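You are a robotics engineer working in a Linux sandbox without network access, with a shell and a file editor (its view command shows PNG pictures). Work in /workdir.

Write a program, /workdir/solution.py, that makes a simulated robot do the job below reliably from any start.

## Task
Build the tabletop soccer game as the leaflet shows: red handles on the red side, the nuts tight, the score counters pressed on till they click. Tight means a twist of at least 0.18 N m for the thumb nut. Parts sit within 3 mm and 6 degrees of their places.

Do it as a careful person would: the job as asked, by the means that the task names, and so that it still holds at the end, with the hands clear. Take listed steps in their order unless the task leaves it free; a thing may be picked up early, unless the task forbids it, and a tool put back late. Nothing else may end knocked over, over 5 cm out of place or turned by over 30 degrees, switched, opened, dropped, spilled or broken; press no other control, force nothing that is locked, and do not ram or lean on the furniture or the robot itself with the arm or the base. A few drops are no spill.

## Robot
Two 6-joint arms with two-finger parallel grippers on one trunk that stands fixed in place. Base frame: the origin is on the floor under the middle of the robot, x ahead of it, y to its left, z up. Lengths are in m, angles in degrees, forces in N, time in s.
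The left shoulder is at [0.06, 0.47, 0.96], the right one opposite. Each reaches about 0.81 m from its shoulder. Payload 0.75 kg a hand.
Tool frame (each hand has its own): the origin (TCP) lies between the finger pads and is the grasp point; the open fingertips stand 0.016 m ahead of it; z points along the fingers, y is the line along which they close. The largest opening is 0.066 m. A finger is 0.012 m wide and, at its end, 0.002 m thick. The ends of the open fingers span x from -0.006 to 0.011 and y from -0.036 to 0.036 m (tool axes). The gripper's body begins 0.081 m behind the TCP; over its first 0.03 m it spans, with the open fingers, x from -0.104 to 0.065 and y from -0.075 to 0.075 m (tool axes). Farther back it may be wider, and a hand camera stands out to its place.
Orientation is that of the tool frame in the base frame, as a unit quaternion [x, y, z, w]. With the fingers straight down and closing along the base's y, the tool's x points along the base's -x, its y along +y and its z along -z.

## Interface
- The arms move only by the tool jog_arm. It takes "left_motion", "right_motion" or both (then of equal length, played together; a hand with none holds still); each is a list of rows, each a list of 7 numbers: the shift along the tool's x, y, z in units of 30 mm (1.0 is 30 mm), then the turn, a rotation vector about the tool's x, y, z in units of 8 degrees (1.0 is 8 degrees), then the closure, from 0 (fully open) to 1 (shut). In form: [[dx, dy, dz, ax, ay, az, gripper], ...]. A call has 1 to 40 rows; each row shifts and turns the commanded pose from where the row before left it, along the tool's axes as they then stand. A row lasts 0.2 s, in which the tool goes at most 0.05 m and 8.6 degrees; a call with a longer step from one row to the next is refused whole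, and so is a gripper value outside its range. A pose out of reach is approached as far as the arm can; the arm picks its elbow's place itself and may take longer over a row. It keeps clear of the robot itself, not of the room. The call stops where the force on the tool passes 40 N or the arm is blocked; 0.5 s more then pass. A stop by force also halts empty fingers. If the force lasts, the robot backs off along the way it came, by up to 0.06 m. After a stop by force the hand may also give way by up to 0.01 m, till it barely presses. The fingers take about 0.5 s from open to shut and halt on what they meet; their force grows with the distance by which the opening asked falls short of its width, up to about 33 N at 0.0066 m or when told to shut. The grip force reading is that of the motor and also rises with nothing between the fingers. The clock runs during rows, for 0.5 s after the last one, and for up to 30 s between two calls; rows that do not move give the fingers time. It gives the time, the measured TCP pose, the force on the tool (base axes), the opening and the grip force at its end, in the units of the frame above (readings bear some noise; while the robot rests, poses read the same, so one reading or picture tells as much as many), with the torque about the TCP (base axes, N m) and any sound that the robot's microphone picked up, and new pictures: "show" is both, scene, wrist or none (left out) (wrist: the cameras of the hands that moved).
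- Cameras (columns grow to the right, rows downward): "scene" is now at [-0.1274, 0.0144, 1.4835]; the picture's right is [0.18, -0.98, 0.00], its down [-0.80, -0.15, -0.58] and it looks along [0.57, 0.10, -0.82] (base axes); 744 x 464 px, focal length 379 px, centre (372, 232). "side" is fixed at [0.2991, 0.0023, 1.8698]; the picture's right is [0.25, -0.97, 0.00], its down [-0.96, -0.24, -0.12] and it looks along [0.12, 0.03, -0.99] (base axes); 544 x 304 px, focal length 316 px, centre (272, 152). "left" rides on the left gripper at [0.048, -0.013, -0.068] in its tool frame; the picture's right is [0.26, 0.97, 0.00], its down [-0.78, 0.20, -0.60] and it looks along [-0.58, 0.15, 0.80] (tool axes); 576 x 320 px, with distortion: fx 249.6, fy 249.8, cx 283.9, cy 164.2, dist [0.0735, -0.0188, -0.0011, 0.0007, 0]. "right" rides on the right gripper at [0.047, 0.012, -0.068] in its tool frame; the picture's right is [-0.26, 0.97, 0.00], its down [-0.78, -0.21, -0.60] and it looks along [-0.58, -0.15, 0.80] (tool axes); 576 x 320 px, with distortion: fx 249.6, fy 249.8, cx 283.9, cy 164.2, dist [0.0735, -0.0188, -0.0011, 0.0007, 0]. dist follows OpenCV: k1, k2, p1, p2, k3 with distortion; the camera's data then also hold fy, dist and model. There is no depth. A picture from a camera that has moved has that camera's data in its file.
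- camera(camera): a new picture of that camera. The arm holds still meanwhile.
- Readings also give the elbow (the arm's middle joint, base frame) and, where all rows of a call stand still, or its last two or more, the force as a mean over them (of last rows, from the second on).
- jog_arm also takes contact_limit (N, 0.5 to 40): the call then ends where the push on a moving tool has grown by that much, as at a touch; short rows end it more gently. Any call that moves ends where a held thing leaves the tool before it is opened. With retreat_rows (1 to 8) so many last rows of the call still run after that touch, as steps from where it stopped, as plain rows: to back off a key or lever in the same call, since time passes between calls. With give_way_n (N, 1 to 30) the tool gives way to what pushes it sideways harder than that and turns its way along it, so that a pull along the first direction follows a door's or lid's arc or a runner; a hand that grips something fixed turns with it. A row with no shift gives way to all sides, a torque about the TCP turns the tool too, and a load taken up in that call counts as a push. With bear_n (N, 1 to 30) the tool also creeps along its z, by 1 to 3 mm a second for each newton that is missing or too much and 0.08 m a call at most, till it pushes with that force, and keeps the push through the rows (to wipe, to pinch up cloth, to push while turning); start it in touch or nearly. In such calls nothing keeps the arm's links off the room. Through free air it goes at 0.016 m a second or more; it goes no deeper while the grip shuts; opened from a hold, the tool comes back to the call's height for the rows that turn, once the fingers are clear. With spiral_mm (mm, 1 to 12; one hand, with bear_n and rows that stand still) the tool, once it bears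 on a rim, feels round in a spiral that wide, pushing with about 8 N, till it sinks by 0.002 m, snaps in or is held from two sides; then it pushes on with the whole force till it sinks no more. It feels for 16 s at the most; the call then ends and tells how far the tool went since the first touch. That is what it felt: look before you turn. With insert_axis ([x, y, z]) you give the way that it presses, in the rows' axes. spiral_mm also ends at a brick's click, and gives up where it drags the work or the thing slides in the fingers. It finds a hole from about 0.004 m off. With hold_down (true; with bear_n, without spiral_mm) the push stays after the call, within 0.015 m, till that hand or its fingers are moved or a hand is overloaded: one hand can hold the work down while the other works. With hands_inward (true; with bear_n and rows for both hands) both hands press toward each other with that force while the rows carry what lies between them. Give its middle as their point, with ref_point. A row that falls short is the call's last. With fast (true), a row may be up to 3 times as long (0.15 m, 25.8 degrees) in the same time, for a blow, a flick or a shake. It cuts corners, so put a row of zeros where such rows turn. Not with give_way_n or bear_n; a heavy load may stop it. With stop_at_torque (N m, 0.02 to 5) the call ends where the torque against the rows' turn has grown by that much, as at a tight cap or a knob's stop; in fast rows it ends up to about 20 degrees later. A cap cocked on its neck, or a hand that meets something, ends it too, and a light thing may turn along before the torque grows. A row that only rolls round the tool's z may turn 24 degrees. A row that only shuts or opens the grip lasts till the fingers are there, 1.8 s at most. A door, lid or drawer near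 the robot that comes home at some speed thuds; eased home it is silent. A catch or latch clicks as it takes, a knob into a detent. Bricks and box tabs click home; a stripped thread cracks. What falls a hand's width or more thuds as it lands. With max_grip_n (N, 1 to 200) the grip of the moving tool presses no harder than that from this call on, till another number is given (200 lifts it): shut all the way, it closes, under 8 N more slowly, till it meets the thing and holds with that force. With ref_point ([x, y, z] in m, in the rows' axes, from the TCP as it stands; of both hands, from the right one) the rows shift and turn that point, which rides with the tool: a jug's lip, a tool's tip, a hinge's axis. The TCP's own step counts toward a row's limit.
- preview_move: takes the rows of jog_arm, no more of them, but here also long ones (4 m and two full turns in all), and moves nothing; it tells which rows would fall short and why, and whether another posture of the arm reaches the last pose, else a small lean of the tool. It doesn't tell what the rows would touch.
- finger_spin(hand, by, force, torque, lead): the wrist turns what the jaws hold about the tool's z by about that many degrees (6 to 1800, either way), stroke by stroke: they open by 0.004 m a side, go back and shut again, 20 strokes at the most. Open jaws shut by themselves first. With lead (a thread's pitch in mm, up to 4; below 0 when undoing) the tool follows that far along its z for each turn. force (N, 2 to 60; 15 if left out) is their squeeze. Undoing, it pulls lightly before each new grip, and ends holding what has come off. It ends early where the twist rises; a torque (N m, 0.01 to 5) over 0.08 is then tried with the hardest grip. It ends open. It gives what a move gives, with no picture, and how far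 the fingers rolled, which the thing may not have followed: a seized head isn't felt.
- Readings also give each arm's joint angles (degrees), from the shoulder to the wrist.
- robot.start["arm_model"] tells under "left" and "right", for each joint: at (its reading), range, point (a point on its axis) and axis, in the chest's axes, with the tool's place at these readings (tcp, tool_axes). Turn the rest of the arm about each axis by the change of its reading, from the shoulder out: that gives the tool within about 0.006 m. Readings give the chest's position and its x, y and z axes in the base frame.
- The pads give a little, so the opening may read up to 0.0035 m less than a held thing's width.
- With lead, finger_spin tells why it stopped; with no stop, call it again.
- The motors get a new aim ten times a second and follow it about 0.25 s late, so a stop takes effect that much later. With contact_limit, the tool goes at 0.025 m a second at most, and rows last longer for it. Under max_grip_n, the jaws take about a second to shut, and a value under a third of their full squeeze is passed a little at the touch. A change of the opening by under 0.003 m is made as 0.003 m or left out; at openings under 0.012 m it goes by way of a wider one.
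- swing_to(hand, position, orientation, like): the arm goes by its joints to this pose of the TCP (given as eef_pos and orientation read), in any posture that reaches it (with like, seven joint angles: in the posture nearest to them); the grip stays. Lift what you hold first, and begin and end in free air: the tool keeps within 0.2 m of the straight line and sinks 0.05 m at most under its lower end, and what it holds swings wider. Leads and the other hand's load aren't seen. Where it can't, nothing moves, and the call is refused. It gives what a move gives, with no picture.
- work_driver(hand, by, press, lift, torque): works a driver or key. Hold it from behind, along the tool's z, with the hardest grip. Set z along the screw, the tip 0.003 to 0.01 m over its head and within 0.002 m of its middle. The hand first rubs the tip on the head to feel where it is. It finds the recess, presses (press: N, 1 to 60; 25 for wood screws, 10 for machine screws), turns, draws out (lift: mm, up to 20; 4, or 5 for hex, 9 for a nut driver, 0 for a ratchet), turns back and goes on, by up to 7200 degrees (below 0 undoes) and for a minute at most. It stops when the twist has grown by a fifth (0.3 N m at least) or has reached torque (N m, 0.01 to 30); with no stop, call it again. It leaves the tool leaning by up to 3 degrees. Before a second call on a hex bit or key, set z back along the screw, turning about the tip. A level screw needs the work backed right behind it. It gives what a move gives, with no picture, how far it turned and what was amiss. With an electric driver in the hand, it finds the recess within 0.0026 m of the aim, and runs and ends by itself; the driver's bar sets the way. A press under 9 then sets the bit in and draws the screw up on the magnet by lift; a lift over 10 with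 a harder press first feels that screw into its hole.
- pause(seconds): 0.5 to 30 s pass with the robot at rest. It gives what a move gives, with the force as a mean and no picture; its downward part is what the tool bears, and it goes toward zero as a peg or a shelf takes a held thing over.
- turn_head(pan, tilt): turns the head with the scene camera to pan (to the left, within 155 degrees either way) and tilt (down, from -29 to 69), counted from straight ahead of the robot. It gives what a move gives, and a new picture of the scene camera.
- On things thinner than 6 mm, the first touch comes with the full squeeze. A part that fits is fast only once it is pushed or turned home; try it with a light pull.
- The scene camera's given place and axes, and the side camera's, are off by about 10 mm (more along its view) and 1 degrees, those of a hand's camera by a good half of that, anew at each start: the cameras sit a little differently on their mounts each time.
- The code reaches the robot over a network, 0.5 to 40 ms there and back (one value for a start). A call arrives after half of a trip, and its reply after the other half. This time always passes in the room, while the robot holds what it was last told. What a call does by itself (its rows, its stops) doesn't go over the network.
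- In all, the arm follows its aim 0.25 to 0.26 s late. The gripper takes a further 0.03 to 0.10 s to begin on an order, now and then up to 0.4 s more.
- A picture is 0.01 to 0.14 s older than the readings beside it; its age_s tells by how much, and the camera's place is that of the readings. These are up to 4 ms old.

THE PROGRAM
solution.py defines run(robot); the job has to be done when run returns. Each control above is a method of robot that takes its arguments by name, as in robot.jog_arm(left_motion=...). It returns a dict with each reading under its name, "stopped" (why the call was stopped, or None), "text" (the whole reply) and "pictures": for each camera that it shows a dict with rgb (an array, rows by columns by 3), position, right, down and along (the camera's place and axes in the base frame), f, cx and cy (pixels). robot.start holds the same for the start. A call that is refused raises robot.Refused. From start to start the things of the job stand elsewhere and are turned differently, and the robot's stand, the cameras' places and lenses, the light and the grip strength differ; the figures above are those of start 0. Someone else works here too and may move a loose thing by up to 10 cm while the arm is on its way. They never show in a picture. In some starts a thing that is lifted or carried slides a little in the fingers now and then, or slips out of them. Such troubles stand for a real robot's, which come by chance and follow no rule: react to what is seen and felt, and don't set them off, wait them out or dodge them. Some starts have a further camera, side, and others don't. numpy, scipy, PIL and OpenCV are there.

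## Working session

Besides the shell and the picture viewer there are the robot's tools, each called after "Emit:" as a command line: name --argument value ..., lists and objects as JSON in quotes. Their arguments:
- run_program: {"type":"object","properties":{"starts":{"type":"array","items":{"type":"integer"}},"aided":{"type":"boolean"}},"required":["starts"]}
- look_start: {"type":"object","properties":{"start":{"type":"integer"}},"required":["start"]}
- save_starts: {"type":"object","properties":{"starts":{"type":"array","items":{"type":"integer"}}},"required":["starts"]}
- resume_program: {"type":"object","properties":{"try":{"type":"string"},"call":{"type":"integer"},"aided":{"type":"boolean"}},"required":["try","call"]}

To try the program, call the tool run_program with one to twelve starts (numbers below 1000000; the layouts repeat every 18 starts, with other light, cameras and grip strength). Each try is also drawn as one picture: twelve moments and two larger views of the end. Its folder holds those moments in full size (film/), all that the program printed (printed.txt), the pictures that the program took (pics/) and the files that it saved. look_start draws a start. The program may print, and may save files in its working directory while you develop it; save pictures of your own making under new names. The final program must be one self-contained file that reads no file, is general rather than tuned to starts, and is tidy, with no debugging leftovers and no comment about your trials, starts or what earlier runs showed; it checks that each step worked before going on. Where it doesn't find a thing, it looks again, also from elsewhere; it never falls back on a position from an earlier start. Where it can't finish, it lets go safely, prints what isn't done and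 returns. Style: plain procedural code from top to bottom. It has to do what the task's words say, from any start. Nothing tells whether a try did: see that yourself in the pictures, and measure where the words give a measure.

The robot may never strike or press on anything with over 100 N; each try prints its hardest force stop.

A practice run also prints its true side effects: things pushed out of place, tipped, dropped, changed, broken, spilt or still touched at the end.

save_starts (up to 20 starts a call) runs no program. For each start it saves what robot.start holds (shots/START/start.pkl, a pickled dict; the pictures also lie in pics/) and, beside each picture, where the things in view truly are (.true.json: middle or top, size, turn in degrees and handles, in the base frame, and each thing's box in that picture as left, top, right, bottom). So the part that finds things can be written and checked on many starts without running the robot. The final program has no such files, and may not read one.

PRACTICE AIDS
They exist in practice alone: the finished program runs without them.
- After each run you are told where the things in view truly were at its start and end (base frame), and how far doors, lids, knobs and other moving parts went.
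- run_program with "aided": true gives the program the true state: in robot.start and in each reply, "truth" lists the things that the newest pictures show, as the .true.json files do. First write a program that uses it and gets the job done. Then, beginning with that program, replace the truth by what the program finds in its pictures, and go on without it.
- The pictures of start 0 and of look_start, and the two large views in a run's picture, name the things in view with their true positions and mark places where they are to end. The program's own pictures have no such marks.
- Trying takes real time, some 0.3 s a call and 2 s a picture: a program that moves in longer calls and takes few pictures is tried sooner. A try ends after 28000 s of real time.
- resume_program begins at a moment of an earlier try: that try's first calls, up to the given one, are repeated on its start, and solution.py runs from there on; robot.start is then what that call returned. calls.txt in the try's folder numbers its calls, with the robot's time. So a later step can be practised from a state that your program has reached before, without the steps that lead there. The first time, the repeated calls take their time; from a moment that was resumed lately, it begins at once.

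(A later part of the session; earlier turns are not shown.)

```bash
cd /workdir; ls runs/046_start105 | head -40; ls runs/045_start105 runs/045_start105/film; grep -n "drag to\|aside\|forget" runs/046_start87/log.txt runs/046_start15/log.txt runs/046_start105/log.txt | cut -c1-200; cat src/h_planning.py
```

```text
calls.txt
ck.txt
ck_cal.pkl
ck_stock.pkl
film
film.png
log.txt
pics
printed.txt
solution.py
view_001_look_red_goal.pkl
view_002_look_blue_goal.pkl
view_003_look_red_keeper_rod.pkl
view_004_look_red_striker_rod.pkl
view_005_look_rail_1.pkl
view_006_look_nut_1.pkl
view_007_look_nut_3.pkl
view_008_look_nut_4.pkl
view_009_look_box.pkl
view_010_look_box.pkl
view_011_look_nut_1.pkl
view_012_hover_nut_1.pkl
view_013_hand_nut_1.pkl
view_014_look_box.pkl
runs/045_start105:
calls.txt
film
film.png
pics
printed.txt
solution.py

runs/045_start105/film:
00_0s.png
01_221s.png
02_535s.png
03_1188s.png
04_2055s.png
05_2852s.png
06_3314s.png
07_4211s.png
08_5013s.png
09_5831s.png
10_6372s.png
11_7169s.png
runs/046_start87/log.txt:48:drag to (371.0 20.0 740.0 yaw -90.0 tilt 0.0) 31 reach 0.536 []
runs/046_start15/log.txt:43:drag to (375.0 20.0 740.0 yaw -90.0 tilt 0.0) 31 reach 0.539 []
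runs/046_start105/log.txt:45:drag to (395.0 30.0 740.0 yaw -98.0 tilt 0.0) 31 reach 0.543 []
runs/046_start105/log.txt:87:    forget red striker rod (435.6 237.6 750.1 yaw 82.8 tilt 107.1)
runs/046_start105/log.txt:89:drag to (375.0 20.0 740.0 yaw -90.0 tilt 0.0) 31 reach 0.539 ['nut 1']
runs/046_start105/log.txt:92:aside nut 1 right 0.1 3 15 w27 (534.2 -131.4 740.1 yaw 81.1 tilt 0.0)
runs/046_start105/log.txt:107:drag to (375.0 20.0 740.0 yaw -90.0 tilt 0.0) 31 reach 0.539 []


# ---------------------------------------------------------------- ways to hold the parts, and where they belong

X, Y, Z = np.eye(3)
HOP_COST = 2.5
NUT_WIDTH = 27 * MM
KEY_POINTS = dict(goal=[(6, 35, 58), (6, -35, 58), (35, 0, 60)], rod=[(0, 81, 0), (0, -81, 0), (0, 0, -5)], rail=[(125, 0, 6), (-125, 0, 6)],
                  nut=[(0, 0, 4), (0, 0, 15)], counter=[(0, 17, 5), (0, -17, 5), (0, 0, 20)])


def fan(centre, closing, approach, leans, width, depth, extra=0.0, fitting=np.inf, rolls=(0, 180)):
    """Grasps that close through `centre`, leaning about that line, with the tips `depth` mm past it.
    Each is the tool's pose, the width, a cost, and a further cost for fitting the part with it."""
    frame = pose(np.array(centre) * MM, np.c_[np.cross(closing, approach), closing, approach])
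    tools = frame @ turn("y", np.array(leans))[:, None] @ turn("z", np.array(rolls)) @ shift(-2.5 * MM, 0, (depth - 16) * MM)
    return [(G, width * MM, extra, fitting) for G in tools.reshape(-1, 4, 4)]


def nut_grasp(lean):
    """The nut lies on the wrist's axis, and the fingertips' low corner stays over the rail."""
    return shift(z=(9.5 + 7.5 * np.sin(np.abs(lean) * DEG)) * MM) @ pointing(0, lean) @ shift(z=-11 * MM)


def grasps_of(thing):
    kind, some, every = thing["kind"], range(-50, 51, 10), range(0, 360, 10)
    if kind == "goal":
        grasps = fan((19, 0, 60), X, -Z, some, 38, 9, fitting=0) + fan((19, 0, 68), Y, -Z, range(-30, 31, 10), 40, 1, 1)
        for s in (1, -1):
            grasps += fan((19, s * 33, 45), X, -s * Y, some, 38, 7, 0.5) + fan((19, s * 33, 12), X, Z, some, 38, 5, 1)
            grasps += fan((6, s * 35.5, 25), Y, X, some, 9, 6, 2.5)
    elif kind == "rod":
        middle = 0 if "striker" in thing["name"] else -29
        grasps = [g for R in turn("y", np.arange(-105, 106, 15))[:, :3, :3] for lean in range(-30, 31, 10)
                  for g in fan((0, middle - lean / 5, 0), R @ X, R @ -Z, [lean], 8, 4, fitting=0)]
    elif kind == "rail":
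        grasps = [g for x in (0, 25, 50, 75) for g in fan((x, 0, 6), Y, -Z, some, 20, 3, (x / 100) ** 2)]
        grasps += fan((0, 3, 6), Z, -Y, some, 12, 3) + fan((125, 0, 6), Y, -Z, (15, 20, 25, 30), 20, 3.5, fitting=0, rolls=[180])
    elif kind == "nut":
        grasps = fan((0, 0, 9.5), Y, -Z, every, 27, 5) + fan((0, 0, 9.5), Y, -Z, every, 27, 1.5, 0.7)
        grasps += fan((0, 0, 9.5), Y, -Z, (45, 50, 55, 125, 130, 135), 27, -1.5, 2.5)
        grasps += [(nut_grasp(lean), NUT_WIDTH, 0, (lean / 15) ** 2) for lean in range(-25, 26, 5)]
    else:
        grasps = fan((0, 0, 12), Y, -Z, every, 60, 3.5, 0.7)
        grasps += [g for lean in some for g in fan((0, 0, 7.5 + 4 * np.sin(abs(lean) * DEG)), X, -Z, [lean], 16, 4, fitting=0)]
        grasps += [g for y in (-25, 25) for g in fan((0, y, 14), Z, X, some, 28, 4, 2)]
    return [np.array(column) for column in zip(*grasps)]


def symmetries_of(thing):
    """The poses that leave the part looking the same."""
    turns = turn("z", np.arange(0, 360, dict(nut=15, rail=180, counter=180).get(thing["kind"], 360)))
    return np.vstack([turns, turns @ shift(z=12 * MM) @ turn("x", 180)]) if thing["kind"] == "rail" else turns


def seats_of(thing):
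    """Where the leaflet puts such a part, in the box's frame."""
    kind, red = thing["kind"], thing["name"].startswith("red")
    if kind == "rail":
        return [shift(0, y, 68 * MM) for y in STUDS[:2, 1]]
    if kind == "nut":
        return [shift(x, y, 80 * MM) for x, y, _ in STUDS]
    if kind == "rod":
        return [turn("z", 0 if red else 180) @ shift((32 if "striker" in thing["name"] else -95) * MM, 0, 56 * MM)]
    goal = turn("z", 180 if red else 0) @ shift(125 * MM, 0, 10 * MM)
    return [goal if kind == "goal" else goal @ shift(19 * MM, 0, 64 * MM)]


def free_seats(thing):
    taken = [other["seat"] for other in THINGS.values() if other["fitted"] and other["kind"] == thing["kind"]]
    return [seat for seat in seats_of(thing) if not any(np.allclose(seat, other) for other in taken)]


def seating(thing):
    """The free seat that the part is nearest to, and how far (mm) the part is from it: across, and above."""
    points, options = np.array(KEY_POINTS[thing["kind"]]) * MM, []
    for seat in free_seats(thing):
        for miss in (apply(thing["T"], points) - apply(THINGS["box"]["T"] @ seat @ symmetries_of(thing), points)) / MM:
            options.append((length(miss).max(), seat, length(miss[:, :2]).max(), miss[np.abs(miss[:, 2]).argmax(), 2]))
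    return min(options, key=lambda option: option[0])[1:]


# ---------------------------------------------------------------- choosing a hand, a grasp and a place to set down

def awkwardness(hand, tools, width, maps):
    """For each tool pose the arm's strain there and above it, the hand's lean and the nearness of things; infinite if it can't be had."""
    steep, cant = -tools[:, 2, 2], np.abs(tools[:, 2, 1])
    cost = np.full(len(tools), np.inf)
    k = (steep > 0.4) & (cant < 0.75)
    cost[k] = strain(hand, tools[k]) / 2 + 2 * (1 - steep[k]) + (cant[k] / 0.45) ** 2 + letdown_cost(tools[k])
    k = np.isfinite(cost)
    cost[k] += np.minimum(strain(hand, raised(tools[k], 0.04)), 4) / 2
    cost[k] += np.interp(gap(maps[2], tools[k], BODY_POINTS), [-0.005, 0.003, 0.015], [100, 2, 0])
    k = cost < 20
    fingers = fingers_at(min(width + 0.008, OPEN))
    cost[k] += np.interp(gap(maps[0], tools[k], fingers), [-0.012, -0.003, 0.001], [12, 4, 0])
    cost[k] += ramp(gap(maps[1], tools[k], fingers), 0, -0.003)
    return np.where(cost < 20, cost, np.inf)


def grasp_costs(hand, thing, poses, maps):
    """For each pose of the part and each grasp: the cost, and the part's equivalent pose at which it is least."""
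    grasps, widths, _, _ = grasps_of(thing)
    variants = poses[:, None] @ symmetries_of(thing)
    cost = np.zeros(variants.shape[:2] + widths.shape)
    for width in np.unique(widths):
        for first in range(0, len(poses), 10):
            tools = variants[first:first + 10, :, None] @ grasps[widths == width]
            cost[first:first + 10, :, widths == width] = awkwardness(hand, tools.reshape(-1, 4, 4), width, maps).reshape(tools.shape[:3])
    return cost.min(1), cost.argmin(1), variants


def rest_places(thing, maps, box_way=None, scatter=0.15):
    """Level spots with room for the part, off the box's way: the poses to let go at, those it comes to rest in, and their costs.
    With little scatter they are drawn from where both hands reach, with much from anywhere."""
    kind, box, level = thing["kind"], THINGS["box"]["T"], np.eye(4)
    turns = dict(goal=[level, turn("x", 86), turn("x", -86)], rod=[turn("y", 90), turn("y", -90)], rail=[level],
                 nut=[level, turn("y", 90)], counter=[level, turn("y", 90)])[kind]
    spots = apply(box, np.mgrid[-20:21, -20:21, :1].reshape(3, -1).T * 0.027) * [1, 1, 0]
    spots = spots[(np.abs(spots[:, 0] - STATE["front"] - 0.19) < 0.16) & (np.abs(spots[:, 1] - box[1, 3]) < 0.4)]
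    if box_way is not None:
        spots = spots[distance_from_box(box_way, spots).min(0) > 0.06]
    lowest, neighbours = -widened(-heights_of(others(thing)), 2), widened(heights_of(loose(thing)), 20)
    yaws = turn("z", yaw_of(box) + np.arange(0, 30 if kind == "nut" else 360, 30))
    rods_in = any(other["kind"] == "rod" for other in fixtures())
    places, random = [], np.random.default_rng(len(STATE["letdowns"]))
    for rank, rest in enumerate(resting(thing["model"], turns)):
        rest = shift(*-apply(rest, thing["middle"])[:2]) @ rest
        size = np.abs(apply(rest, thing["corners"])).max(0) * [1, 1, 0]
        footprint = np.mgrid[-1:1:(size[0] // 0.006 + 2) * 1j, -1:1:(size[1] // 0.006 + 2) * 1j, :1].reshape(3, -1).T * size
        frames = (pose(spots)[:, None] @ yaws).reshape(-1, 4, 4)
        top = -gap(maps[1], frames, footprint)
        good = top - lowest[cells_of(apply(frames, 0.4 * footprint))].min(1) < 2 * MM
        good &= apply(frames, footprint)[..., 0].min(1) > STATE["front"] + 0.01
        low = (top < TABLE + 11 * MM) & ((distance_from_box(box, frames[:, :3, 3]) > 0) | (not rods_in))
        good &= low | ((np.abs(top - TABLE - 80 * MM) < MM) & (kind in ("nut", "counter")) & (rank == 0))
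        frames, top = frames[good], top[good]
        cost = 0.5 * (top - lowest[cells_of(apply(frames, footprint))].min(1) > 3 * MM) + 0.5 * (rank > 0)
        cost += 0.7 * (-gap(neighbours, frames, footprint) > top + 3 * MM)
        appeal = np.abs(frames[:, 1, 3]) + frames[:, 0, 3] - 2 * top + random.exponential(scatter, len(top))
        for k in np.argsort(appeal)[:(25 if kind == "nut" else 90) // (1 + (rank > 0))]:
            T = raised(frames[k], top[k]) @ rest
            places.append((T, T, cost[k]))
            if kind == "rail":
                places.append((raised(T, 9 * MM) @ turn("x", 45), T, cost[k] + 1))
    return places


def seat_places(thing, maps):
    """The free seats, as places. A rod may also go in with its players raised, at the cost of turning it down afterwards."""
    places = [(THINGS["box"]["T"] @ seat, None, 0.0) for seat in free_seats(thing)]
    for spin in (-90, -60, -30, 30, 60, 90) if thing["kind"] == "rod" else ():
        T = places[0][0] @ turn("y", spin)
        if gap(maps[0], raised(T, 0.03)[None], thing["corners"])[0] > 0:
            places.append((T, None, HOP_COST + abs(spin) / 20))
    return places


def plan_hop(thing, with_rests=True, box_way=None):
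    """The first hop on the easiest way to a free seat, or else off the box's way: its cost to the end, hand, grasp,
    and the part's pose before and after; also the least cost of taking the part in any way."""
    maps, (grasps, widths, extra, fitting) = obstacles(thing), grasps_of(thing)
    start = raised(thing["T"], np.clip(-gap(heights_of(fixtures()), thing["T"][None], thing["corners"])[0], 0, 2.5 * MM))
    first = {hand: grasp_costs(hand, thing, start[None], maps) for hand in HANDS}
    places = seat_places(thing, maps) if box_way is None else rest_places(thing, maps, box_way)
    seats = len(places)
    if not seats:
        raise RuntimeError("there is no room for it")
    for scatter, good_enough in ((0, HOP_COST + 0.5), (0.15, 4.5 * HOP_COST), (20, np.inf)):
        if scatter:
            places += rest_places(thing, maps, scatter=scatter)
        ends, costs = np.array([end[0] for end in places]), np.array([end[2] for end in places])
        setting = {hand: grasp_costs(hand, thing, ends, maps) for hand in HANDS}
        for hand in HANDS if box_way is None else ():
            setting[hand][0][:seats] += fitting
        after = [next((j for j, other in enumerate(places) if other[0] is end[1]), 0) for end in places]
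        to_go = np.where(np.arange(len(places)) < seats, costs, np.inf)
        for _ in range(4):
            onward = {hand: setting[hand][0] + to_go[:, None] + extra for hand in HANDS}
            again = np.min([(setting[hand][0] + onward[hand].min(0)).min(1) for hand in HANDS], 0)[after]
            to_go[seats:] = (again + HOP_COST + costs)[seats:]
        total = {hand: first[hand][0][0] + onward[hand] for hand in HANDS}
        hand = min(HANDS, key=lambda hand: total[hand].min())
        k, g = np.unravel_index(total[hand].argmin(), total[hand].shape)
        if total[hand][k, g] < good_enough or not with_rests:
            break
    (_, spin_before, before), (_, spin_after, later) = first[hand], setting[hand]
    return dict(cost=total[hand][k, g], hand=hand, grasp=grasps[g], width=widths[g], before=before[0, spin_before[0, g]],
                after=later[k, spin_after[k, g]], last=k < seats, taking=min(cost.min() for cost, _, _ in first.values()))
```

View /workdir/runs/045_start105/pics/1026_scene.png

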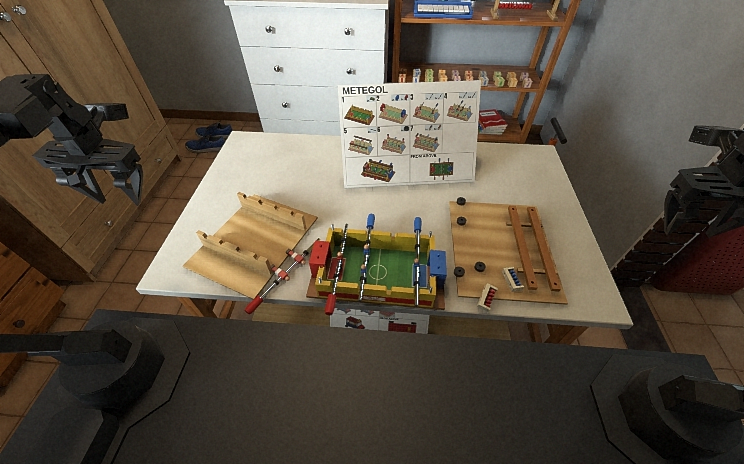

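```bash
cd /workdir; cat t_box.py; cat t_ck.py; cat t_goal.py; cat dev.py; cat src/k_job.py
```

```text
from dev import *
for i in range(18):
    world(i); t0=time.time()
    if i in (0,3,10,17): THINGS["nut 4"]["T"]=None
    if i==4: THINGS["red counter"]["T"]=None
    way,holds=plan_drag()
    room = cv2.distanceTransform((heights_of(others(THINGS['box'])) < TABLE + MM).astype(np.uint8), cv2.DIST_L2, 5) * CELL
    print(i,way[-1][:2,3]*1000,'%.0f->%.0f'%(yaw_of(way[0]),yaw_of(way[-1])),'reach %.3f'%stud_distances(way[-1]).min(0).max(),[round(np.degrees(np.arccos(min(1,-h[0,2,2])))) for h in holds.values()],len(holds['left']),'sep %.2f'%length(holds['left'][0,:3,3]-holds['right'][0,:3,3]),'room %.0f'%(room[cells_of(apply(way,BOX_RIM))].min()*1000),'%.1fs'%(time.time()-t0))
from dev import *
class R: start={}
restore(R,sys.argv[1]); name=sys.argv[2]; t=THINGS[name]
if len(sys.argv)>3:
    v,items,st=load(glob.glob(os.path.dirname(sys.argv[1])+'/view_%03d*'%int(sys.argv[3]))[0]); t['T']=st[name]['T']
STATE['letdowns']=[]
t0=time.time(); hop=plan_hop(t); print(show(t['T']),hop['hand'],hop['cost'],hop['taking'],tiltof(hop['before']@hop['grasp']),tiltof(hop['after']@hop['grasp']),hop['width'],show(hop['after']),hop['last'],time.time()-t0)
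w,tool,c=best_shove(t); print(w,show(tool),c,time.time()-t0)
from dev import *
import re
for d in sys.argv[1:]:
    d='runs/'+d+'/'
    A,S,t,n=pickle.load(open(d+'ck_nut_1.pkl','rb')); list_things(); STATE.clear(); STATE.update(S)
    fs=sorted(glob.glob(d+'view_*')); last=None; out=[]
    for i,f in enumerate(fs[:-1]):
        m=re.search(r'hand_(\w+)_counter',fs[i-1])
        if not(m and f.endswith('_box.pkl')): continue
        v,items,st=load(f); _,_,st2=load(fs[i+1])
        for nme in st: THINGS[nme].update(st[nme])
        goal=THINGS[m[1]+' goal']; first=not fs[i-2].endswith('_box.pkl'); mm=3 if first else 1.5 if not fs[i-4].endswith('_box.pkl') else 1
        if not first and last is not None: goal['T']=last
        G,score=measure(v,goal,goal['T'],np.diag([mm, mm, 0.5 * mm, 0.15 * mm, 0.15 * mm, 0.3 * mm]),blockers(others(goal)))
        old=st2[goal['name']]['T']; last=G; P=shift(19*MM,0,64*MM)
        print(d[5:],m[1],mm,'%.2f'%score,nudge_between(goal['T'],G).round(1),'vs old',nudge_between(old@P,G@P).round(1))
import glob,pickle,sys,time,os
from util import up,grid
for _f in sorted(glob.glob('/workdir/src/*.py')): exec(compile(open(_f).read(),_f,'exec'))
exec(open('/workdir/probe2.py').read())
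if 'TABLE' not in globals(): TABLE=.74
def loadrun(run):
    L=pickle.load(open(glob.glob(f'/workdir/runs/{run:03d}_*/log.pkl')[0],'rb'))
    return L,lambda i:view_of(L[i][4]['pictures'][L[i][1]])
def draw(v,items,k=3,flip=True,crop=None,gamma=1,blockers=()):
    im=cv2.resize((255*(v['rgb'][:,:,::-1]/255)**gamma).astype(np.uint8),None,fx=k,fy=k,interpolation=cv2.INTER_CUBIC)
    eye=inverse(v['T']); allp=[]
    for m,T in items:
        p,n,_,_=outline(v,m,eye@T,[(a,eye@b) for a,b in blockers],4000)
        if not len(p): continue
        uv=project(v,apply(eye@T,p)); allp.append(uv)
        for p in (uv+.5)*k-.5: cv2.circle(im,tuple(int(x*16) for x in p),10,(255,0,255),-1,cv2.LINE_AA,4)
    if crop=='auto':
        uv=np.vstack(allp); a=np.maximum(uv.min(0)-15,0).astype(int); b=(uv.max(0)+15).astype(int)
        im=im[int(a[1]*k):int(b[1]*k),int(a[0]*k):int(b[0]*k)]; crop=None
    if flip: im=im[::-1,::-1].copy()
    if crop: im=im[int(crop[1]*k):int(crop[3]*k),int(crop[0]*k):int(crop[2]*k)].copy()
    return im.copy()
def fitto(im,w,h):
    s=min(w/im.shape[1],h/im.shape[0]); return cv2.resize(im,None,fx=s,fy=s,interpolation=cv2.INTER_AREA if s<1 else cv2.INTER_CUBIC)
def readpose(r,h): return pose(r[h+'_eef_pos'],Rotation.from_quat(r[h+'_orientation']).as_matrix())
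def jointsof(r,h): return np.array(r[h+'_joint angles'])[[0,1,3,4,5,6]]*([1]*6 if h=='right' else [-1,1,1,-1,1,-1])
def wedge(w,s,back=-55):
    k=(16-back)/36
    return np.array([[-5,0,16],[5,0,16],[-5,1.53,16],[5,1.53,16]]+[[x,y,back] for x in (-5-12.4*k,5+7.5*k) for y in (3.45*k,1.53+15.77*k)])*[1,s,1]+[0,s*w*500,0]
def hidefingers(v,G,w,grow=5):
    m=np.zeros(v['hidden'].shape,np.uint8)
    for s in (1,-1):
        cv2.fillConvexPoly(m,cv2.convexHull(project(v,apply(inverse(G),wedge(w,s)*MM)).round().astype(np.int32)),1)
    v['hidden']=v['hidden']|(cv2.dilate(m,np.ones((grow,grow)))>0)
def world(i):
    s,t=pickle.load(open('/workdir/cache/w%d.pkl'%i,'rb')); list_things(); STATE.clear(); STATE.update(s)
    for n in t: THINGS[n]['T']=t[n]
    a=pickle.load(open('/workdir/runs/012_start0/ck_cal.pkl','rb'))[0]
    for h in HANDS: ARMS[h]=a[h]
def topview(k=1):
    H=heights_of(others()); im=cv2.applyColorMap((ramp(H,TABLE,TABLE+.09)**.6*255).astype(np.uint8),cv2.COLORMAP_VIRIDIS)
    im[cells_of(np.array([STATE['front'],0]))[0]]=255
    return im
def topfinish(im): return im[40:330,130:770][::-1,::-1].copy()
def toppoly(im,pts,c): i,j=cells_of(pts); cv2.polylines(im,[np.c_[j,i].astype(np.int32)],True,c,1)


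# ---------------------------------------------------------------- the job

STEPS = [("red goal", "blue goal"), ("red keeper rod", "blue keeper rod"), ("red striker rod", "blue striker rod"),
         ("rail 1", "rail 2"), ("nut 1", "nut 2", "nut 3", "nut 4"), ("red counter", "blue counter")]
SEATED = dict(goal=(2.4, 2.4), rod=(2.4, 6), rail=(3.5, 8), nut=(3, 3), counter=(6, 6))  # mm across and above, as seen


def persist(title, step, *arguments, times=14):
    """Repeats a step until it says that it is done, freeing the hands after each mishap. False if it never does."""
    STATE["letdowns"], mishap = [], False
    for _ in range(times):
        try:
            for hand in HANDS if mishap else ():
                free_hand(hand)
            mishap = False
            if step(*arguments):
                return True
        except (RuntimeError, ValueError) as trouble:
            print("%s: %s" % (title, trouble))
            STATE["letdowns"] += [arm.pop("bound for") for arm in ARMS.values() if "bound for" in arm]
            mishap = True
    return False


def get_bearings():
    """Finds the table and the box, calibrates the hands on it, and sees roughly where everything else is."""
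    for hand in HANDS:
        park(hand)
    call("turn_head", pan=5, tilt=50)
    view = scene_view()
    find_table(view)
    survey(view, [THINGS["box"]])
    if THINGS["box"]["T"] is None or not calibrate():
        return False
    view = scene_view()
    correct_head_camera(view)
    find_table(view)
    survey(view, list(THINGS.values())[1:])
    return True


def take_stock():
    """Takes a close look at every part, so that the box is not dragged into one."""
    parts = [THINGS[name] for names in STEPS for name in names]
    for part in parts:
        if part["T"] is not None and not part["checked"]:
            look_for(part)
    for part in parts:
        if not part["checked"]:
            locate(part)
    return True


def place_box():
    """Brings the box within reach, and notes how far it may creep off before that is done again."""
    persist("box", bring_box)
    STATE["tolerable"] = 0 if THINGS["box"]["T"] is None else unhandiness(THINGS["box"]["T"]) + 0.7
    checkpoint("box")  # DEV


def move(part):
    """Picks the part up and fits it, or sets it down where it can be taken the right way."""
    hop = plan_hop(part)
    print("plan", part["name"], hop["hand"], round(hop["cost"], 1), round(hop["taking"], 1), tiltof(hop["before"] @ hop["grasp"]), tiltof(hop["after"] @ hop["grasp"]), "w%d" % (hop["width"] / MM), show(hop["after"]), hop["last"])  # DEV
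    if hop["taking"] > 8 and part["kind"] != "rod":
        way, tool, cost = best_shove(part)
        print("  shove", way, cost)  # DEV
        if cost < min(hop["taking"] - 4, 30):
            return shove(part, way, tool)
    pick_up(part, hop)
    part["idles"] = False
    if hop["last"]:
        FITTERS[part["kind"]](hop["hand"], inverse(THINGS["box"]["T"]) @ hop["after"])
    else:
        set_down(hop["hand"], hop["after"])
    part["started"] = hop["last"]


def adjust_rod(rod):
    """The rod lies in its slots, but off the middle or with its players raised."""
    hop = plan_hop(rod, with_rests=False)
    print("plan adjust", rod["name"], hop["hand"], round(hop["cost"], 1), tiltof(hop["before"] @ hop["grasp"]), tiltof(hop["after"] @ hop["grasp"]), show(hop["after"]))  # DEV
    take_hold(rod, hop)
    centre_rod(hop["hand"], inverse(THINGS["box"]["T"]) @ hop["after"])


def advance(part):
    """Looks at the part and takes it one stage further. True once it is seen in its place, and is fast if it has to be."""
    box, kind = THINGS["box"], part["kind"]
    if not locate(part):
        raise RuntimeError("it isn't to be seen")
    if not box["checked"] and not locate(box):
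        raise RuntimeError("the box isn't to be seen")
    seat, across, above = seating(part)
    print("seating %s: across %.1f above %.1f" % (part["name"], across, above))  # DEV
    if across < SEATED[kind][0] and -6 < above < SEATED[kind][1] and (part["fast"] or kind not in ("nut", "counter")):
        part.update(fitted=True, seat=seat, T=box["T"] @ seat)
        return True
    part["fast"] = False
    place(box, levelled(box["T"]))
    try:
        if kind != "rail" and unhandiness(box["T"]) > STATE["tolerable"]:
            place_box()
        elif kind == "nut" and across < 9 and -6 < above < (4.5 if part.get("idles") else 12):
            screw_down(part, seat)
        elif kind == "rod" and (across < 22 and above < 8 or THINGS["rail 1"]["fitted"]):
            adjust_rod(part)
        elif kind == "rail" and across < 9 and 15 < above < 26 and abs(part["T"][2, 0]) > 0.04 and part.pop("started", False):
            drop_rail_end(part, seat)
        elif kind == "counter" and across < 4 and above < 5 and part.pop("started", False):
            press_on(part)
        else:
            move(part)
    finally:
        box["checked"] = False
    return False


def assemble():
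    """Fits the parts in the leaflet's order; within a step, the one that is easiest to take comes first.
    The rods are free to slide, so they are looked at once more in the end."""
    for names in STEPS + [(name,) for name in STEPS[1] + STEPS[2]]:
        for name in names:
            if THINGS[name]["fitted"]:
                THINGS[name].update(fitted=False, checked=False)
        while parts := [THINGS[name] for name in names if not THINGS[name]["fitted"]]:
            choice = len(parts) > 1 and THINGS["box"]["T"] is not None
            part = min(parts, key=lambda part: plan_hop(part)["cost"] if choice and part["T"] is not None else np.inf)
            if not persist(part["name"], advance, part, times=24):
                return
            checkpoint(part["name"].replace(" ", "_"))  # DEV


def clear_hands():
    for hand in HANDS:
        free_hand(hand)
        park(hand)
    return True


def run(robot):
    robot = Spy(robot)  # DEV
    wake(robot)
    list_things()
    if persist("bearings", get_bearings, times=4):
        checkpoint("cal")  # DEV
        persist("parts", take_stock, times=3)
        checkpoint("stock")  # DEV
        place_box()
        assemble()
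    persist("hands", clear_hands, times=4)
    undone = [name for names in STEPS for name in names if not THINGS[name]["fitted"]]
    print("Not fitted: " + ", ".join(undone) if undone else "The game is built.")
```

```bash
cd /workdir; cat src/i_handling.py; cat src/j_fitting.py
```

```text
# ---------------------------------------------------------------- picking up and setting down

PADS = np.array([2.5, 0, 12]) * MM
SHOVE = 0.03
SNUG = 0.055  # a part this wide leaves the open fingers little play


def headroom(tool, width, least, upright=False):
    """The tool's pose drawn back along the fingers, at least so far, till they are clear of everything.
    With `upright` they go straight up instead, since the arm strays least that way."""
    tools = pose(np.arange(least, 0.16, 2 * MM)[:, None] * (UP if upright else -tool[:3, 2])) @ tool
    return tools[np.r_[gap(obstacles()[1], tools[:-1], fingers_at(width)) > 0.008, True].argmax()]


def lower(hand, above, tool, past=0.0):
    """Feels straight down to the tool's pose, or so far past it. If the arm strays or stops short, it aims off and tries again."""
    stray = np.zeros(3)
    for _ in range(3):
        settle(hand, pose(-stray) @ above, 1)
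        feel(hand, tool[2, 3] - past, give=2, step=2)
        miss = (tool_pose(hand) - tool)[:3, 3]
        print("  lower", (miss / MM).round(1))  # DEV
        if length(miss[:2]) < 2.5 * MM and miss[2] < 4.5 * MM:
            break
        stray[:2] += 0.7 * miss[:2]


def finger_room(thing, tool, width):
    """The opening at which the fingers pass the part and its neighbours best."""
    heights = obstacles(thing)[1]
    openings = np.minimum(width + np.array([0.02, 0.016, 0.012, 0.008]), OPEN)
    return max(openings, key=lambda opened: min(round(gap(heights, tool[None], fingers_at(opened))[0], 3), 0))


def shut_on(hand, width):
    set_opening(hand, 0)
    if abs(opening(hand) - width + 0.001) > 0.003:
        raise RuntimeError("the fingers haven't closed on it")


def take_hold(thing, hop):
    """Looks once more from close above the part, and shuts the fingers on it."""
    hand, grasp, width = hop["hand"], hop["grasp"], hop["width"]
    if not np.isfinite(hop["cost"]):
        raise RuntimeError("no grasp reaches it")
    park(other_hand(hand))
    set_opening(hand, OPEN)
    travel(hand, headroom(hop["before"] @ grasp, OPEN, 0.025))
    view = wrist_view(hand)
    T, score = way_round(view, thing, *measure(view, thing, hop["before"], doubt(thing, hop["before"], 2), blockers(others(thing))))
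    shifted, turned = length(nudge_between(hop["before"], T).reshape(2, 3))
    print("  hover", round(score, 2), nudge_between(hop["before"], T).round(1))  # DEV
    keep(view, "hover " + thing["name"], [(thing, T)])  # DEV
    if score < least_score(thing) - 0.1 * (turned < 8) * (1 + (shifted < 3)) or turned > 60:
        thing["checked"] = False
        raise RuntimeError("it isn't where it was")
    thing["T"], tool = T, T @ grasp
    opened = finger_room(thing, tool, width)
    set_opening(hand, opened)
    if width > SNUG or (thing["kind"] in ("nut", "counter") and abs(tool[2, 1]) < 0.15):
        lower(hand, headroom(tool, opened, 0.012, upright=True), tool)
    else:
        settle(hand, headroom(tool, opened, 0.012), 1)
        glide(hand, tool, 4 * MM, free=False)
    print("  down", nudge_between(tool, tool_pose(hand)).round(1), STATE["reply"][hand + "_ft_force"])  # DEV
    if (tool_pose(hand) - tool)[2, 3] > 4.5 * MM:
        raise RuntimeError("the fingers don't get down beside it")
    ARMS[hand]["grip"] = inverse(tool_pose(hand)) @ T
    ARMS[hand]["grip"][1, 3] = inverse(grasp)[1, 3]
    shut_on(hand, width)
    print("  shut", opening(hand), STATE["reply"][hand + "_ft_force"])  # DEV
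    ARMS[hand].update({"holds": thing, "may carry": False})
    thing["T"] = None


def lift(hand):
    glide(hand, raised(tool_pose(hand), 0.025), 6 * MM)


def pick_up(thing, hop):
    take_hold(thing, hop)
    ARMS[hop["hand"]]["may carry"] = True
    lift(hop["hand"])


def hover_for(thing, tools, width):
    """Brings the hand that does it best over the easiest of these poses. Gives the hand and that pose."""
    maps = obstacles(thing)
    costs = {hand: awkwardness(hand, tools, width, maps) for hand in HANDS}
    hand = min(HANDS, key=lambda hand: costs[hand].min())
    if not np.isfinite(costs[hand].min()):
        raise RuntimeError("no hand reaches it")
    park(other_hand(hand))
    travel(hand, raised(tools[costs[hand].argmin()], 0.025))
    return hand, tools[costs[hand].argmin()]


def best_shove(thing):
    """The short push from the side after which the part is easiest to take:
    its direction, the pose from which the shut fingertips give it, and what that and taking the part cost."""
    maps, with_it = obstacles(thing), obstacles()
    corners, ways = apply(thing["T"], thing["corners"]), apply(turn("z", np.arange(0, 360, 30)), X)
    ends = pose(SHOVE * ways) @ thing["T"]
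    taking = np.min([grasp_costs(hand, thing, raised(ends, 2 * MM), maps)[0].min(1) for hand in HANDS], 0).clip(0, 20)
    tracks = corners + SHOVE * np.linspace(0.4, 1, 4)[:, None, None, None] * ways[:, None]
    blocked = (maps[0][cells_of(tracks)] > corners[:, 2].min() + 6 * MM).mean((0, 2))
    off_table = tracks[..., 0].min((0, 2)) < STATE["front"] + 0.01
    spots = middle_of(thing) + ways * (((corners - middle_of(thing)) @ ways.T).min(0)[:, None] - 9 * MM)
    spots[:, 2] = np.maximum(maps[0][cells_of(spots)], corners[:, 2].min()) + 5 * MM
    heading, tilt, roll = (g.ravel() for g in np.meshgrid(range(0, 360, 30), range(0, 51, 10), range(0, 360, 90)))
    tools = pose(spots)[:, None] @ pointing(heading, tilt, roll) @ shift(-2.5 * MM, 0, -16 * MM)
    effort = np.min([awkwardness(hand, tools.reshape(-1, 4, 4), 0, with_it).reshape(tools.shape[:2])
                     + strain(hand, pose(SHOVE * ways)[:, None] @ tools) for hand in HANDS], 0)
    cost = taking + 40 * blocked + 100 * off_table + effort.min(1) / 2 + (spots[:, 2] > corners[:, 2].max() - 3 * MM) * 100
    k = cost.argmin()
    return ways[k], tools[k, effort[k].argmin()], cost[k]


def shove(thing, way, tool):
    """Pushes a part that the fingers can't get round a little way along its support."""
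    hand, tool = hover_for(thing, tool[None], 0)
    set_opening(hand, 0.004)
    settle(hand, raised(tool, 0.015), 1)
    glide(hand, tool, 4 * MM, free=False)
    glide(hand, pose((SHOVE + 5 * MM) * way) @ tool, 4 * MM, free=False)
    thing.update(T=pose(SHOVE * way) @ thing["T"], checked=False)
    lift(hand)


def look_in_hand(hand, view):
    """Measures how the part sits between the fingers."""
    arm, thing = ARMS[hand], ARMS[hand]["holds"]
    expected = view["tool"] @ arm["grip"]
    spread = np.kron(np.eye(2), view["tool"][:3, :3])
    spread[:3, 3:] = np.cross(view["tool"][:3, :3].T, expected[:3, 3] - apply(view["tool"], PADS)).T * DEG / MM
    T, score = measure(view, thing, expected, spread * [2, 0.5, 2, 1, 3, 0.8], blockers(fixtures()))
    print("  in hand", round(score, 2), nudge_between(arm["grip"], inverse(view["tool"]) @ T).round(1), end="")  # DEV
    keep(view, "hand " + thing["name"], [(thing, T)])  # DEV
    if score < least_score(thing) - 0.2 or opening(hand) < 0.003:
        return False
    arm["grip"] = inverse(view["tool"]) @ T
    return True


def tool_for(hand, T):
    """The tool's pose that puts the held part at T."""
    return T @ inverse(ARMS[hand]["grip"])


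def let_go(hand, T):
    """Opens the fingers a little, so that the part stays at T, and draws them up."""
    arm, thing = ARMS[hand], ARMS[hand]["holds"]
    relax(hand)
    width = opening(hand)
    opened = finger_room(thing, tool_pose(hand), width)
    arm["holds"], thing["T"] = None, T
    if thing["kind"] in FACES:
        thing["facing"] = 0.15 * T[:3, FACES[thing["kind"]][0]]
    set_opening(hand, opened)
    glide(hand, headroom(tool_pose(hand), opened, 0.02, upright=width > SNUG), 6 * MM)


def set_down(hand, T):
    """Sets the part down at a resting place."""
    travel(hand, tool_for(hand, raised(T, 0.015)))
    look_in_hand(hand, wrist_view(hand))
    lower(hand, tool_for(hand, raised(T, 5 * MM)), tool_for(hand, T), past=4 * MM)
    print("  set down")  # DEV
    let_go(hand, T)


def put_aside(hand):
    """Sets the held part down wherever that is easiest."""
    place(THINGS["box"], levelled(THINGS["box"]["T"]))
    thing, maps = ARMS[hand]["holds"], obstacles()
    places = rest_places(thing, maps) + rest_places(thing, maps, scatter=20)
    poses = (np.array([end[1] for end in places])[:, None] @ symmetries_of(thing)).reshape(-1, 4, 4)
    cost = awkwardness(hand, tool_for(hand, poses), opening(hand), maps) + 3 * length(poses[:, :3, 3] - tool_pose(hand)[:3, 3])
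    if np.isfinite(cost.min()):
        return set_down(hand, poses[cost.argmin()])
    feel(hand, TABLE, give=3, step=3)
    let_go(hand, held_pose(hand))


def free_hand(hand):
    """After a mishap: sets down what the hand still holds, or notes where it may have fallen, and draws the hand clear."""
    arm, thing = ARMS[hand], ARMS[hand]["holds"]
    regain_aim(hand)
    if thing is not None:
        thing["checked"] = False
        set_opening(hand, 0)
        if opening(hand) > 0.003 and arm["may carry"]:
            arm["may carry"] = False
            return put_aside(hand)
        T = held_pose(hand)
        arm["holds"], thing["T"] = None, raised(T, -max(gap(heights_of(others()), T[None], thing["corners"])[0], 0))
    relax(hand)
    set_opening(hand, opening(hand) + 0.01)
    glide(hand, headroom(tool_pose(hand), OPEN, 0), 6 * MM)


# ---------------------------------------------------------------- fitting parts

ENTRY = dict(goal=58 * MM, rod=16 * MM, rail=21 * MM, nut=9 * MM, counter=7 * MM)  # height over the seat at the first touch
RAIL_HOLE = np.array([125, 0, 0]) * MM
TIGHT, WRIST_FRICTION = 0.18, 0.04  # N m


def past_part(hand, view):
    """The view with a blank where the held part is."""
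    arm, mask = ARMS[hand], np.zeros(view["hidden"].shape, np.uint8)
    for corners in arm["holds"]["model"]["corners"]:
        shade(view, mask, apply(inverse(arm["mount"]) @ arm["grip"], corners), 1)
    return dict(view, hidden=view["hidden"] | (cv2.dilate(mask, np.ones((7, 7))) > 0), layers={0: view["layers"][0]})


def sight_fixture(view, thing, mm):
    """Measures the box or a goal in it, which may be `mm` off, in a picture from close above it."""
    T, score = measure(view, thing, thing["T"], np.diag([mm, mm, 0.5 * mm, 0.15 * mm, 0.15 * mm, 0.3 * mm]), blockers(others(thing)))
    print("  " + thing["kind"], round(score, 2), nudge_between(thing["T"], T).round(1))  # DEV
    keep(view, "box", [(thing, T)])  # DEV
    if score < least_score(thing) - 0.15:
        THINGS["box"]["checked"] = False
        raise RuntimeError("the %s isn't where it was" % thing["name"])
    place(thing, T)
    return T


def sight(hand, seat, mm):
    """Measures the held part, and the box or goal that takes it, in one picture. Gives the pose of the seat."""
    thing, view = ARMS[hand]["holds"], wrist_view(hand)
    if not look_in_hand(hand, view):
        raise RuntimeError("it has slipped in the fingers")
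    view = past_part(hand, view)
    if thing["kind"] == "counter":
        goal = THINGS[thing["name"].replace("counter", "goal")]
        return sight_fixture(view, goal, mm) @ inverse(goal["seat"]) @ seat
    return sight_fixture(view, THINGS["box"], mm) @ seat


def line_up(hand, seat):
    """Holds the part over its seat and measures both. Gives the pose of the seat."""
    entry = ENTRY[ARMS[hand]["holds"]["kind"]]
    travel(hand, tool_for(hand, raised(THINGS["box"]["T"] @ seat, entry + 0.045)))
    glide(hand, tool_for(hand, raised(sight(hand, seat, 3), entry + 0.02)))
    return sight(hand, seat, 1.5)


def enter(hand, seat, depth, play, lead=np.zeros(3), sounding=False):
    """Lowers the part's point `lead` by `depth` mm into its seat, where it has so many mm of play along and across the box.
    Where it stands up on the rim, it is tried again beside the spots that failed. Gives the pose of the seat.
    A picture may be some mm off along its line of sight. With `sounding`, touches on the rim show by how much: two, if it is much."""
    T, entry, axes = line_up(hand, seat), ENTRY[ARMS[hand]["holds"]["kind"]], THINGS["box"]["T"][:3, :3]
    ray = (tool_for(hand, T) @ ARMS[hand]["mount"] - T)[:3, 3] @ axes
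    spots = np.mgrid[-4:4.1:0.25, -4:4.1:0.25, :1].reshape(3, -1).T
    spot = 3.5 * sounding * np.cross(UP, ray) / length(ray[:2])
    landings, bias, stray, leeway = [], np.zeros(3), np.zeros(3), 3 * sounding
    for _ in range(20):
        rim = tool_for(hand, pose(axes @ (spot + bias - stray) * MM) @ raised(T, entry))
        settle(hand, raised(rim, (3 + leeway) * MM), 0.8)
        feel(hand, rim[2, 3] - (depth + 2 + 2 * (sounding and not landings)) * MM, first=4)
        stray[:2] += 0.3 * ((apply(held_pose(hand), lead) - apply(T, lead)) @ axes / MM - spot - bias)[:2]
        T = sight(hand, seat, 1)
        landings.append((apply(held_pose(hand), lead) - apply(raised(T, entry), lead)) @ axes / MM)
        if sounding:
            *lower, highest = sorted(landed[2] for landed in landings)
            bias = ray / ray[2] * np.clip(highest, -1.5, min(max([0.8] + lower) + 0.7, 6))
            leeway = np.clip(highest - bias[2], 0, 3)
        landed = landings[-1] - bias
        print("  try", spot[:2].round(1), "landed", landed.round(1), "bias", bias.round(1), nudge_between(T, held_pose(hand))[3:].round(1))  # DEV
        if -landed[2] > depth - 1.5 * (not sounding and length(landed[:2] / play) < 0.7):
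            return T
        hope = np.exp(-length(spots) / 0.6)
        for landed in landings - bias:
            hope *= 1 + (9 if -landed[2] > depth else -0.85) * np.exp(-0.5 * np.square((spots - landed)[:, :2] / play).sum(1))
        spot = spots[cv2.GaussianBlur(hope.reshape(33, 33), (0, 0), 2.5).argmax()]
        relax(hand)
        glide(hand, raised(tool_pose(hand), (3 - min(landed[2], 0)) * MM))
    raise RuntimeError("it doesn't go in")


def push_home(hand, T):
    """Lowers a part that has entered its seat as far as it goes, and lets go of it."""
    feel(hand, tool_for(hand, T)[2, 3] - 5 * MM, give=3.5, step=3)
    print("  home", nudge_between(T, held_pose(hand)).round(1))  # DEV
    let_go(hand, T)


def fit_goal(hand, seat):
    push_home(hand, enter(hand, seat, 4.5, (0.45, 0.9)))


def centre_rod(hand, seat):
    """Slides and turns the gripped rod in its slots till its players stand in the middle, and lets go of it."""
    for _ in range(5):
        T = sight(hand, seat, 1.5)
        miss = nudge_between(raised(T, 1.5 * MM), held_pose(hand))
        print("  centre", miss.round(1))  # DEV
        if length(miss[:2]) < 1.2 and miss[2] < 2.5 and length(miss[3:]) < 6:
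            break
        glide(hand, tool_for(hand, raised(T, 1.5 * MM)), 4 * MM, free=False)
    let_go(hand, T)


def fit_rod(hand, seat):
    enter(hand, seat, 7, (2, 9))
    centre_rod(hand, seat)


def fit_rail(hand, seat):
    """The hole between the fingers goes over its stud first. Then the far end is lowered."""
    def tipped(lift):
        return pose(RAIL_HOLE) @ turn("y", lift / 250 / DEG) @ pose(-RAIL_HOLE)

    T = enter(hand, seat @ tipped(12), 4.5, (0.8, 0.8), RAIL_HOLE) @ inverse(tipped(12))
    drift = (apply(held_pose(hand), RAIL_HOLE) - apply(T, RAIL_HOLE)) * [0.5, 0.5, 0]
    glide(hand, tool_for(hand, pose(drift) @ raised(T, ENTRY["rail"] - 7 * MM) @ tipped(-1)), free=False)
    push_home(hand, sight(hand, seat, 1))


def drop_rail_end(rail, seat):
    """One end of the rail lies on top of its stud. The fingers close on it there, which centres it, and let it drop."""
    box = THINGS["box"]
    high = max(apply(rail["T"], [RAIL_HOLE, -RAIL_HOLE]), key=lambda hole: hole[2])
    end = np.sign(apply(inverse(box["T"]), high)[0]) * RAIL_HOLE / MM + (0, 0, 27)
    grasps = np.array([G for G, *_ in fan(end, Y, -Z, range(-30, 31, 10), 20, 3)])
    hand, tool = hover_for(rail, box["T"] @ seat @ grasps, 0.02)
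    set_opening(hand, 0.044)
    tool = inverse(box["T"]) @ tool
    tool = sight_fixture(wrist_view(hand), box, 2) @ tool
    settle(hand, tool)
    set_opening(hand, 0)
    set_opening(hand, 0.034)
    rail.update(T=box["T"] @ seat, checked=False)
    lift(hand)


def stroke_for(hand, T, grasp):
    """The tool's poses along the longest clockwise turn that the arm can give a nut that stands at T."""
    tools = pose(T[:3, 3]) @ turn("z", np.arange(360, -360, -3.9)) @ grasp
    bounds = np.flatnonzero(np.diff(np.r_[0, strain(hand, tools) < 0.85, 0])).reshape(-1, 2)
    first, last = max(bounds, key=lambda pair: pair[1] - pair[0], default=(0, 0))
    spare = max(last - first - 80, 0) // 2
    return tools[first + spare:last - spare][:80]


def twist(hand):
    """The clockwise torque that the wrist gives, less its own friction."""
    return -np.dot(STATE["reply"][hand + "_wrist_torque"], read_pose(hand)[:3, 2]) - WRIST_FRICTION


def give_stroke(hand, tools):
    """Turns the gripped nut, bearing lightly on it, until the twist rises. The first steps are short, and go on
    while the nut resists. Gives the twist that it has borne twice in those steps."""
    relax(hand)
    path = joints_for(hand, raised(tools, -1.2 * MM)) - joints_for(hand, tools[0]) + read_joints(hand)
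    twists, borne = [], 0.0
    for k in range(1, min(9, len(path))):
        follow({hand: path[k:k + 1]}, rest=False, free=False)
        twists.append(twist(hand))
        borne = sorted([0.0] + twists)[-2]
        if borne > 1.5 * TIGHT or (k > 2 and max(twists[-3:]) < TIGHT / 2):
            break
    for q in path[len(twists) + 2:][::-4][::-1] if borne < TIGHT else ():
        follow({hand: [q]}, rest=False, free=False)
        twists.append(twist(hand))
        if twists[-1] - min(twists[-3:]) > 0.1 or length((arm_pose(hand, q) - read_pose(hand))[:2, 3]) > 4.5 * MM:
            break
    print("    stroke", len(tools), "borne %.2f" % borne, *(np.array(twists) * 100).round().astype(int), "|", opening(hand), nudge_between(arm_pose(hand, ARMS[hand]["planned"]), read_pose(hand)).round(1))  # DEV
    relax(hand)
    return borne


def fit_nut(hand, seat):
    """Sets the nut on its stud, with the camera facing the box, and gives it a first turn."""
    box, nut = THINGS["box"], ARMS[hand]["holds"]
    tools = stroke_for(hand, box["T"] @ seat, inverse(ARMS[hand]["grip"]))
    if len(tools):
        starts = tools[:max(len(tools) - 16, 1)]
        facing = starts[:, :3, 0] @ box["T"][:3, :3] @ seat[:3, 3] / length(seat[:2, 3])
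        tools = tools[np.argmax(facing - 2 * np.minimum(strain(hand, raised(starts, 0.05)), 2)):]
        seat = seat @ turn("z", yaw_of(tools[0] @ ARMS[hand]["grip"]) - yaw_of(box["T"] @ seat))
    enter(hand, seat, 1.8, (0.6, 0.6), sounding=True)
    relax(hand)
    T = held_pose(hand)
    ARMS[hand]["holds"] = None
    nut.update(T=T, facing=0.2 * UP)
    tools = pose(T[:3, 3]) @ turn("z", -3.9 * np.arange(len(tools))) @ pose(-T[:3, 3]) @ tool_pose(hand)
    tools = tools[np.logical_and.accumulate(np.isfinite(strain(hand, tools)))]
    if len(tools):
        give_stroke(hand, tools)
    set_opening(hand, 0.038)
    lift(hand)


def screw_down(nut, seat):
    """Runs the nut down its stud stroke by stroke, until it has borne more twist than is asked for in two grips running."""
    options = [(hand, lean, len(stroke_for(hand, nut["T"], nut_grasp(lean)))) for hand in HANDS for lean in range(0, 31, 5)]
    hand, lean, steps = max(options, key=lambda option: min(option[2], 60) - 0.7 * option[1] - 100 * (option[2] < 14)
                            - length(middle_of(nut) - shoulder(option[0])))
    if steps < 8:
        raise RuntimeError("its stud is out of reach")
    park(other_hand(hand))
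    set_opening(hand, 0.038)
    travel(hand, raised(stroke_for(hand, nut["T"], nut_grasp(lean))[0], 0.025))
    turned, heights, twists = 0, [], [0, 0, 0]
    while not nut["fast"] and len(heights) < 45:
        view = wrist_view(hand)
        T, score = measure(view, nut, nut["T"], np.diag([2, 2, 1, 1, 1, 0.01]), (), (1, 2))
        keep(view, "spin", [(nut, T)])  # DEV
        print("  nut", hand, lean, round(score, 2), show(T))  # DEV
        nut["T"], tools = T, stroke_for(hand, T, nut_grasp(lean))
        if score < least_score(nut) - 0.25 or len(tools) < 6:
            raise RuntimeError("it isn't where it was")
        heights.append((T - THINGS["box"]["T"] @ seat)[2, 3] / MM)
        if turned > 1200 and heights[-1] > max(2.5, heights[1] - turned / 900 + 0.5):
            nut["idles"] = True
            raise RuntimeError("it doesn't take the thread")
        settle(hand, tools[0], 1.2)
        shut_on(hand, NUT_WIDTH)
        twists.append(give_stroke(hand, tools))
        nut["fast"] = min(twists[-2:]) > 1.15 * TIGHT or min(twists[-4:]) > TIGHT
        set_opening(hand, 0.038)
        reached = length(joints_for(hand, tools) - read_joints(hand)).argmin()
        turned += 3.9 * reached
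        if not nut["fast"]:
            way_back = np.vstack([tool_pose(hand)[None], tools[:reached + 1:4][::-1]])
            follow({hand: joints_for(hand, raised(way_back, 10 * MM))}, rest=False, free=False)
    lift(hand)


def press(hand, counter, step):
    """Pushes down on the counter, harder and harder, until it is heard to click."""
    start = tool_pose(hand)
    ARMS[hand]["planned"] = read_joints(hand)
    try:
        for down in np.arange(step, 40, step):
            if "snap" not in STATE["heard"] and STATE["reply"][hand + "_ft_force"][2] < 36:
                follow({hand: [joints_for(hand, raised(start, -down * MM))]}, rest=False, free=False)
                print("    press", down, STATE["reply"][hand + "_ft_force"], ((tool_pose(hand) - start)[:3, 3] / MM).round(1))  # DEV
    except RuntimeError:
        regain_aim(hand)
    counter["fast"] = "snap" in STATE["heard"]


def fit_counter(hand, seat):
    STATE["heard"] = ""
    T = enter(hand, seat, 2.2, (0.6, 0.6), sounding=True)
    press(hand, ARMS[hand]["holds"], 2)
    let_go(hand, T)


def press_on(counter):
    """Presses a counter that stands on its pegs home from above, with the fingertips astride its beads."""
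    hand, tool = hover_for(counter, counter["T"] @ np.array([G for G, *_ in fan((0, 0, 26.5), X, -Z, range(-20, 21, 5), 0, 0)]), 0)
    set_opening(hand, 0.006)
    settle(hand, raised(tool, 4 * MM))
    STATE["heard"] = ""
    press(hand, counter, 4)
    relax(hand)
    lift(hand)


FITTERS = dict(goal=fit_goal, rod=fit_rod, rail=fit_rail, nut=fit_nut, counter=fit_counter)
```

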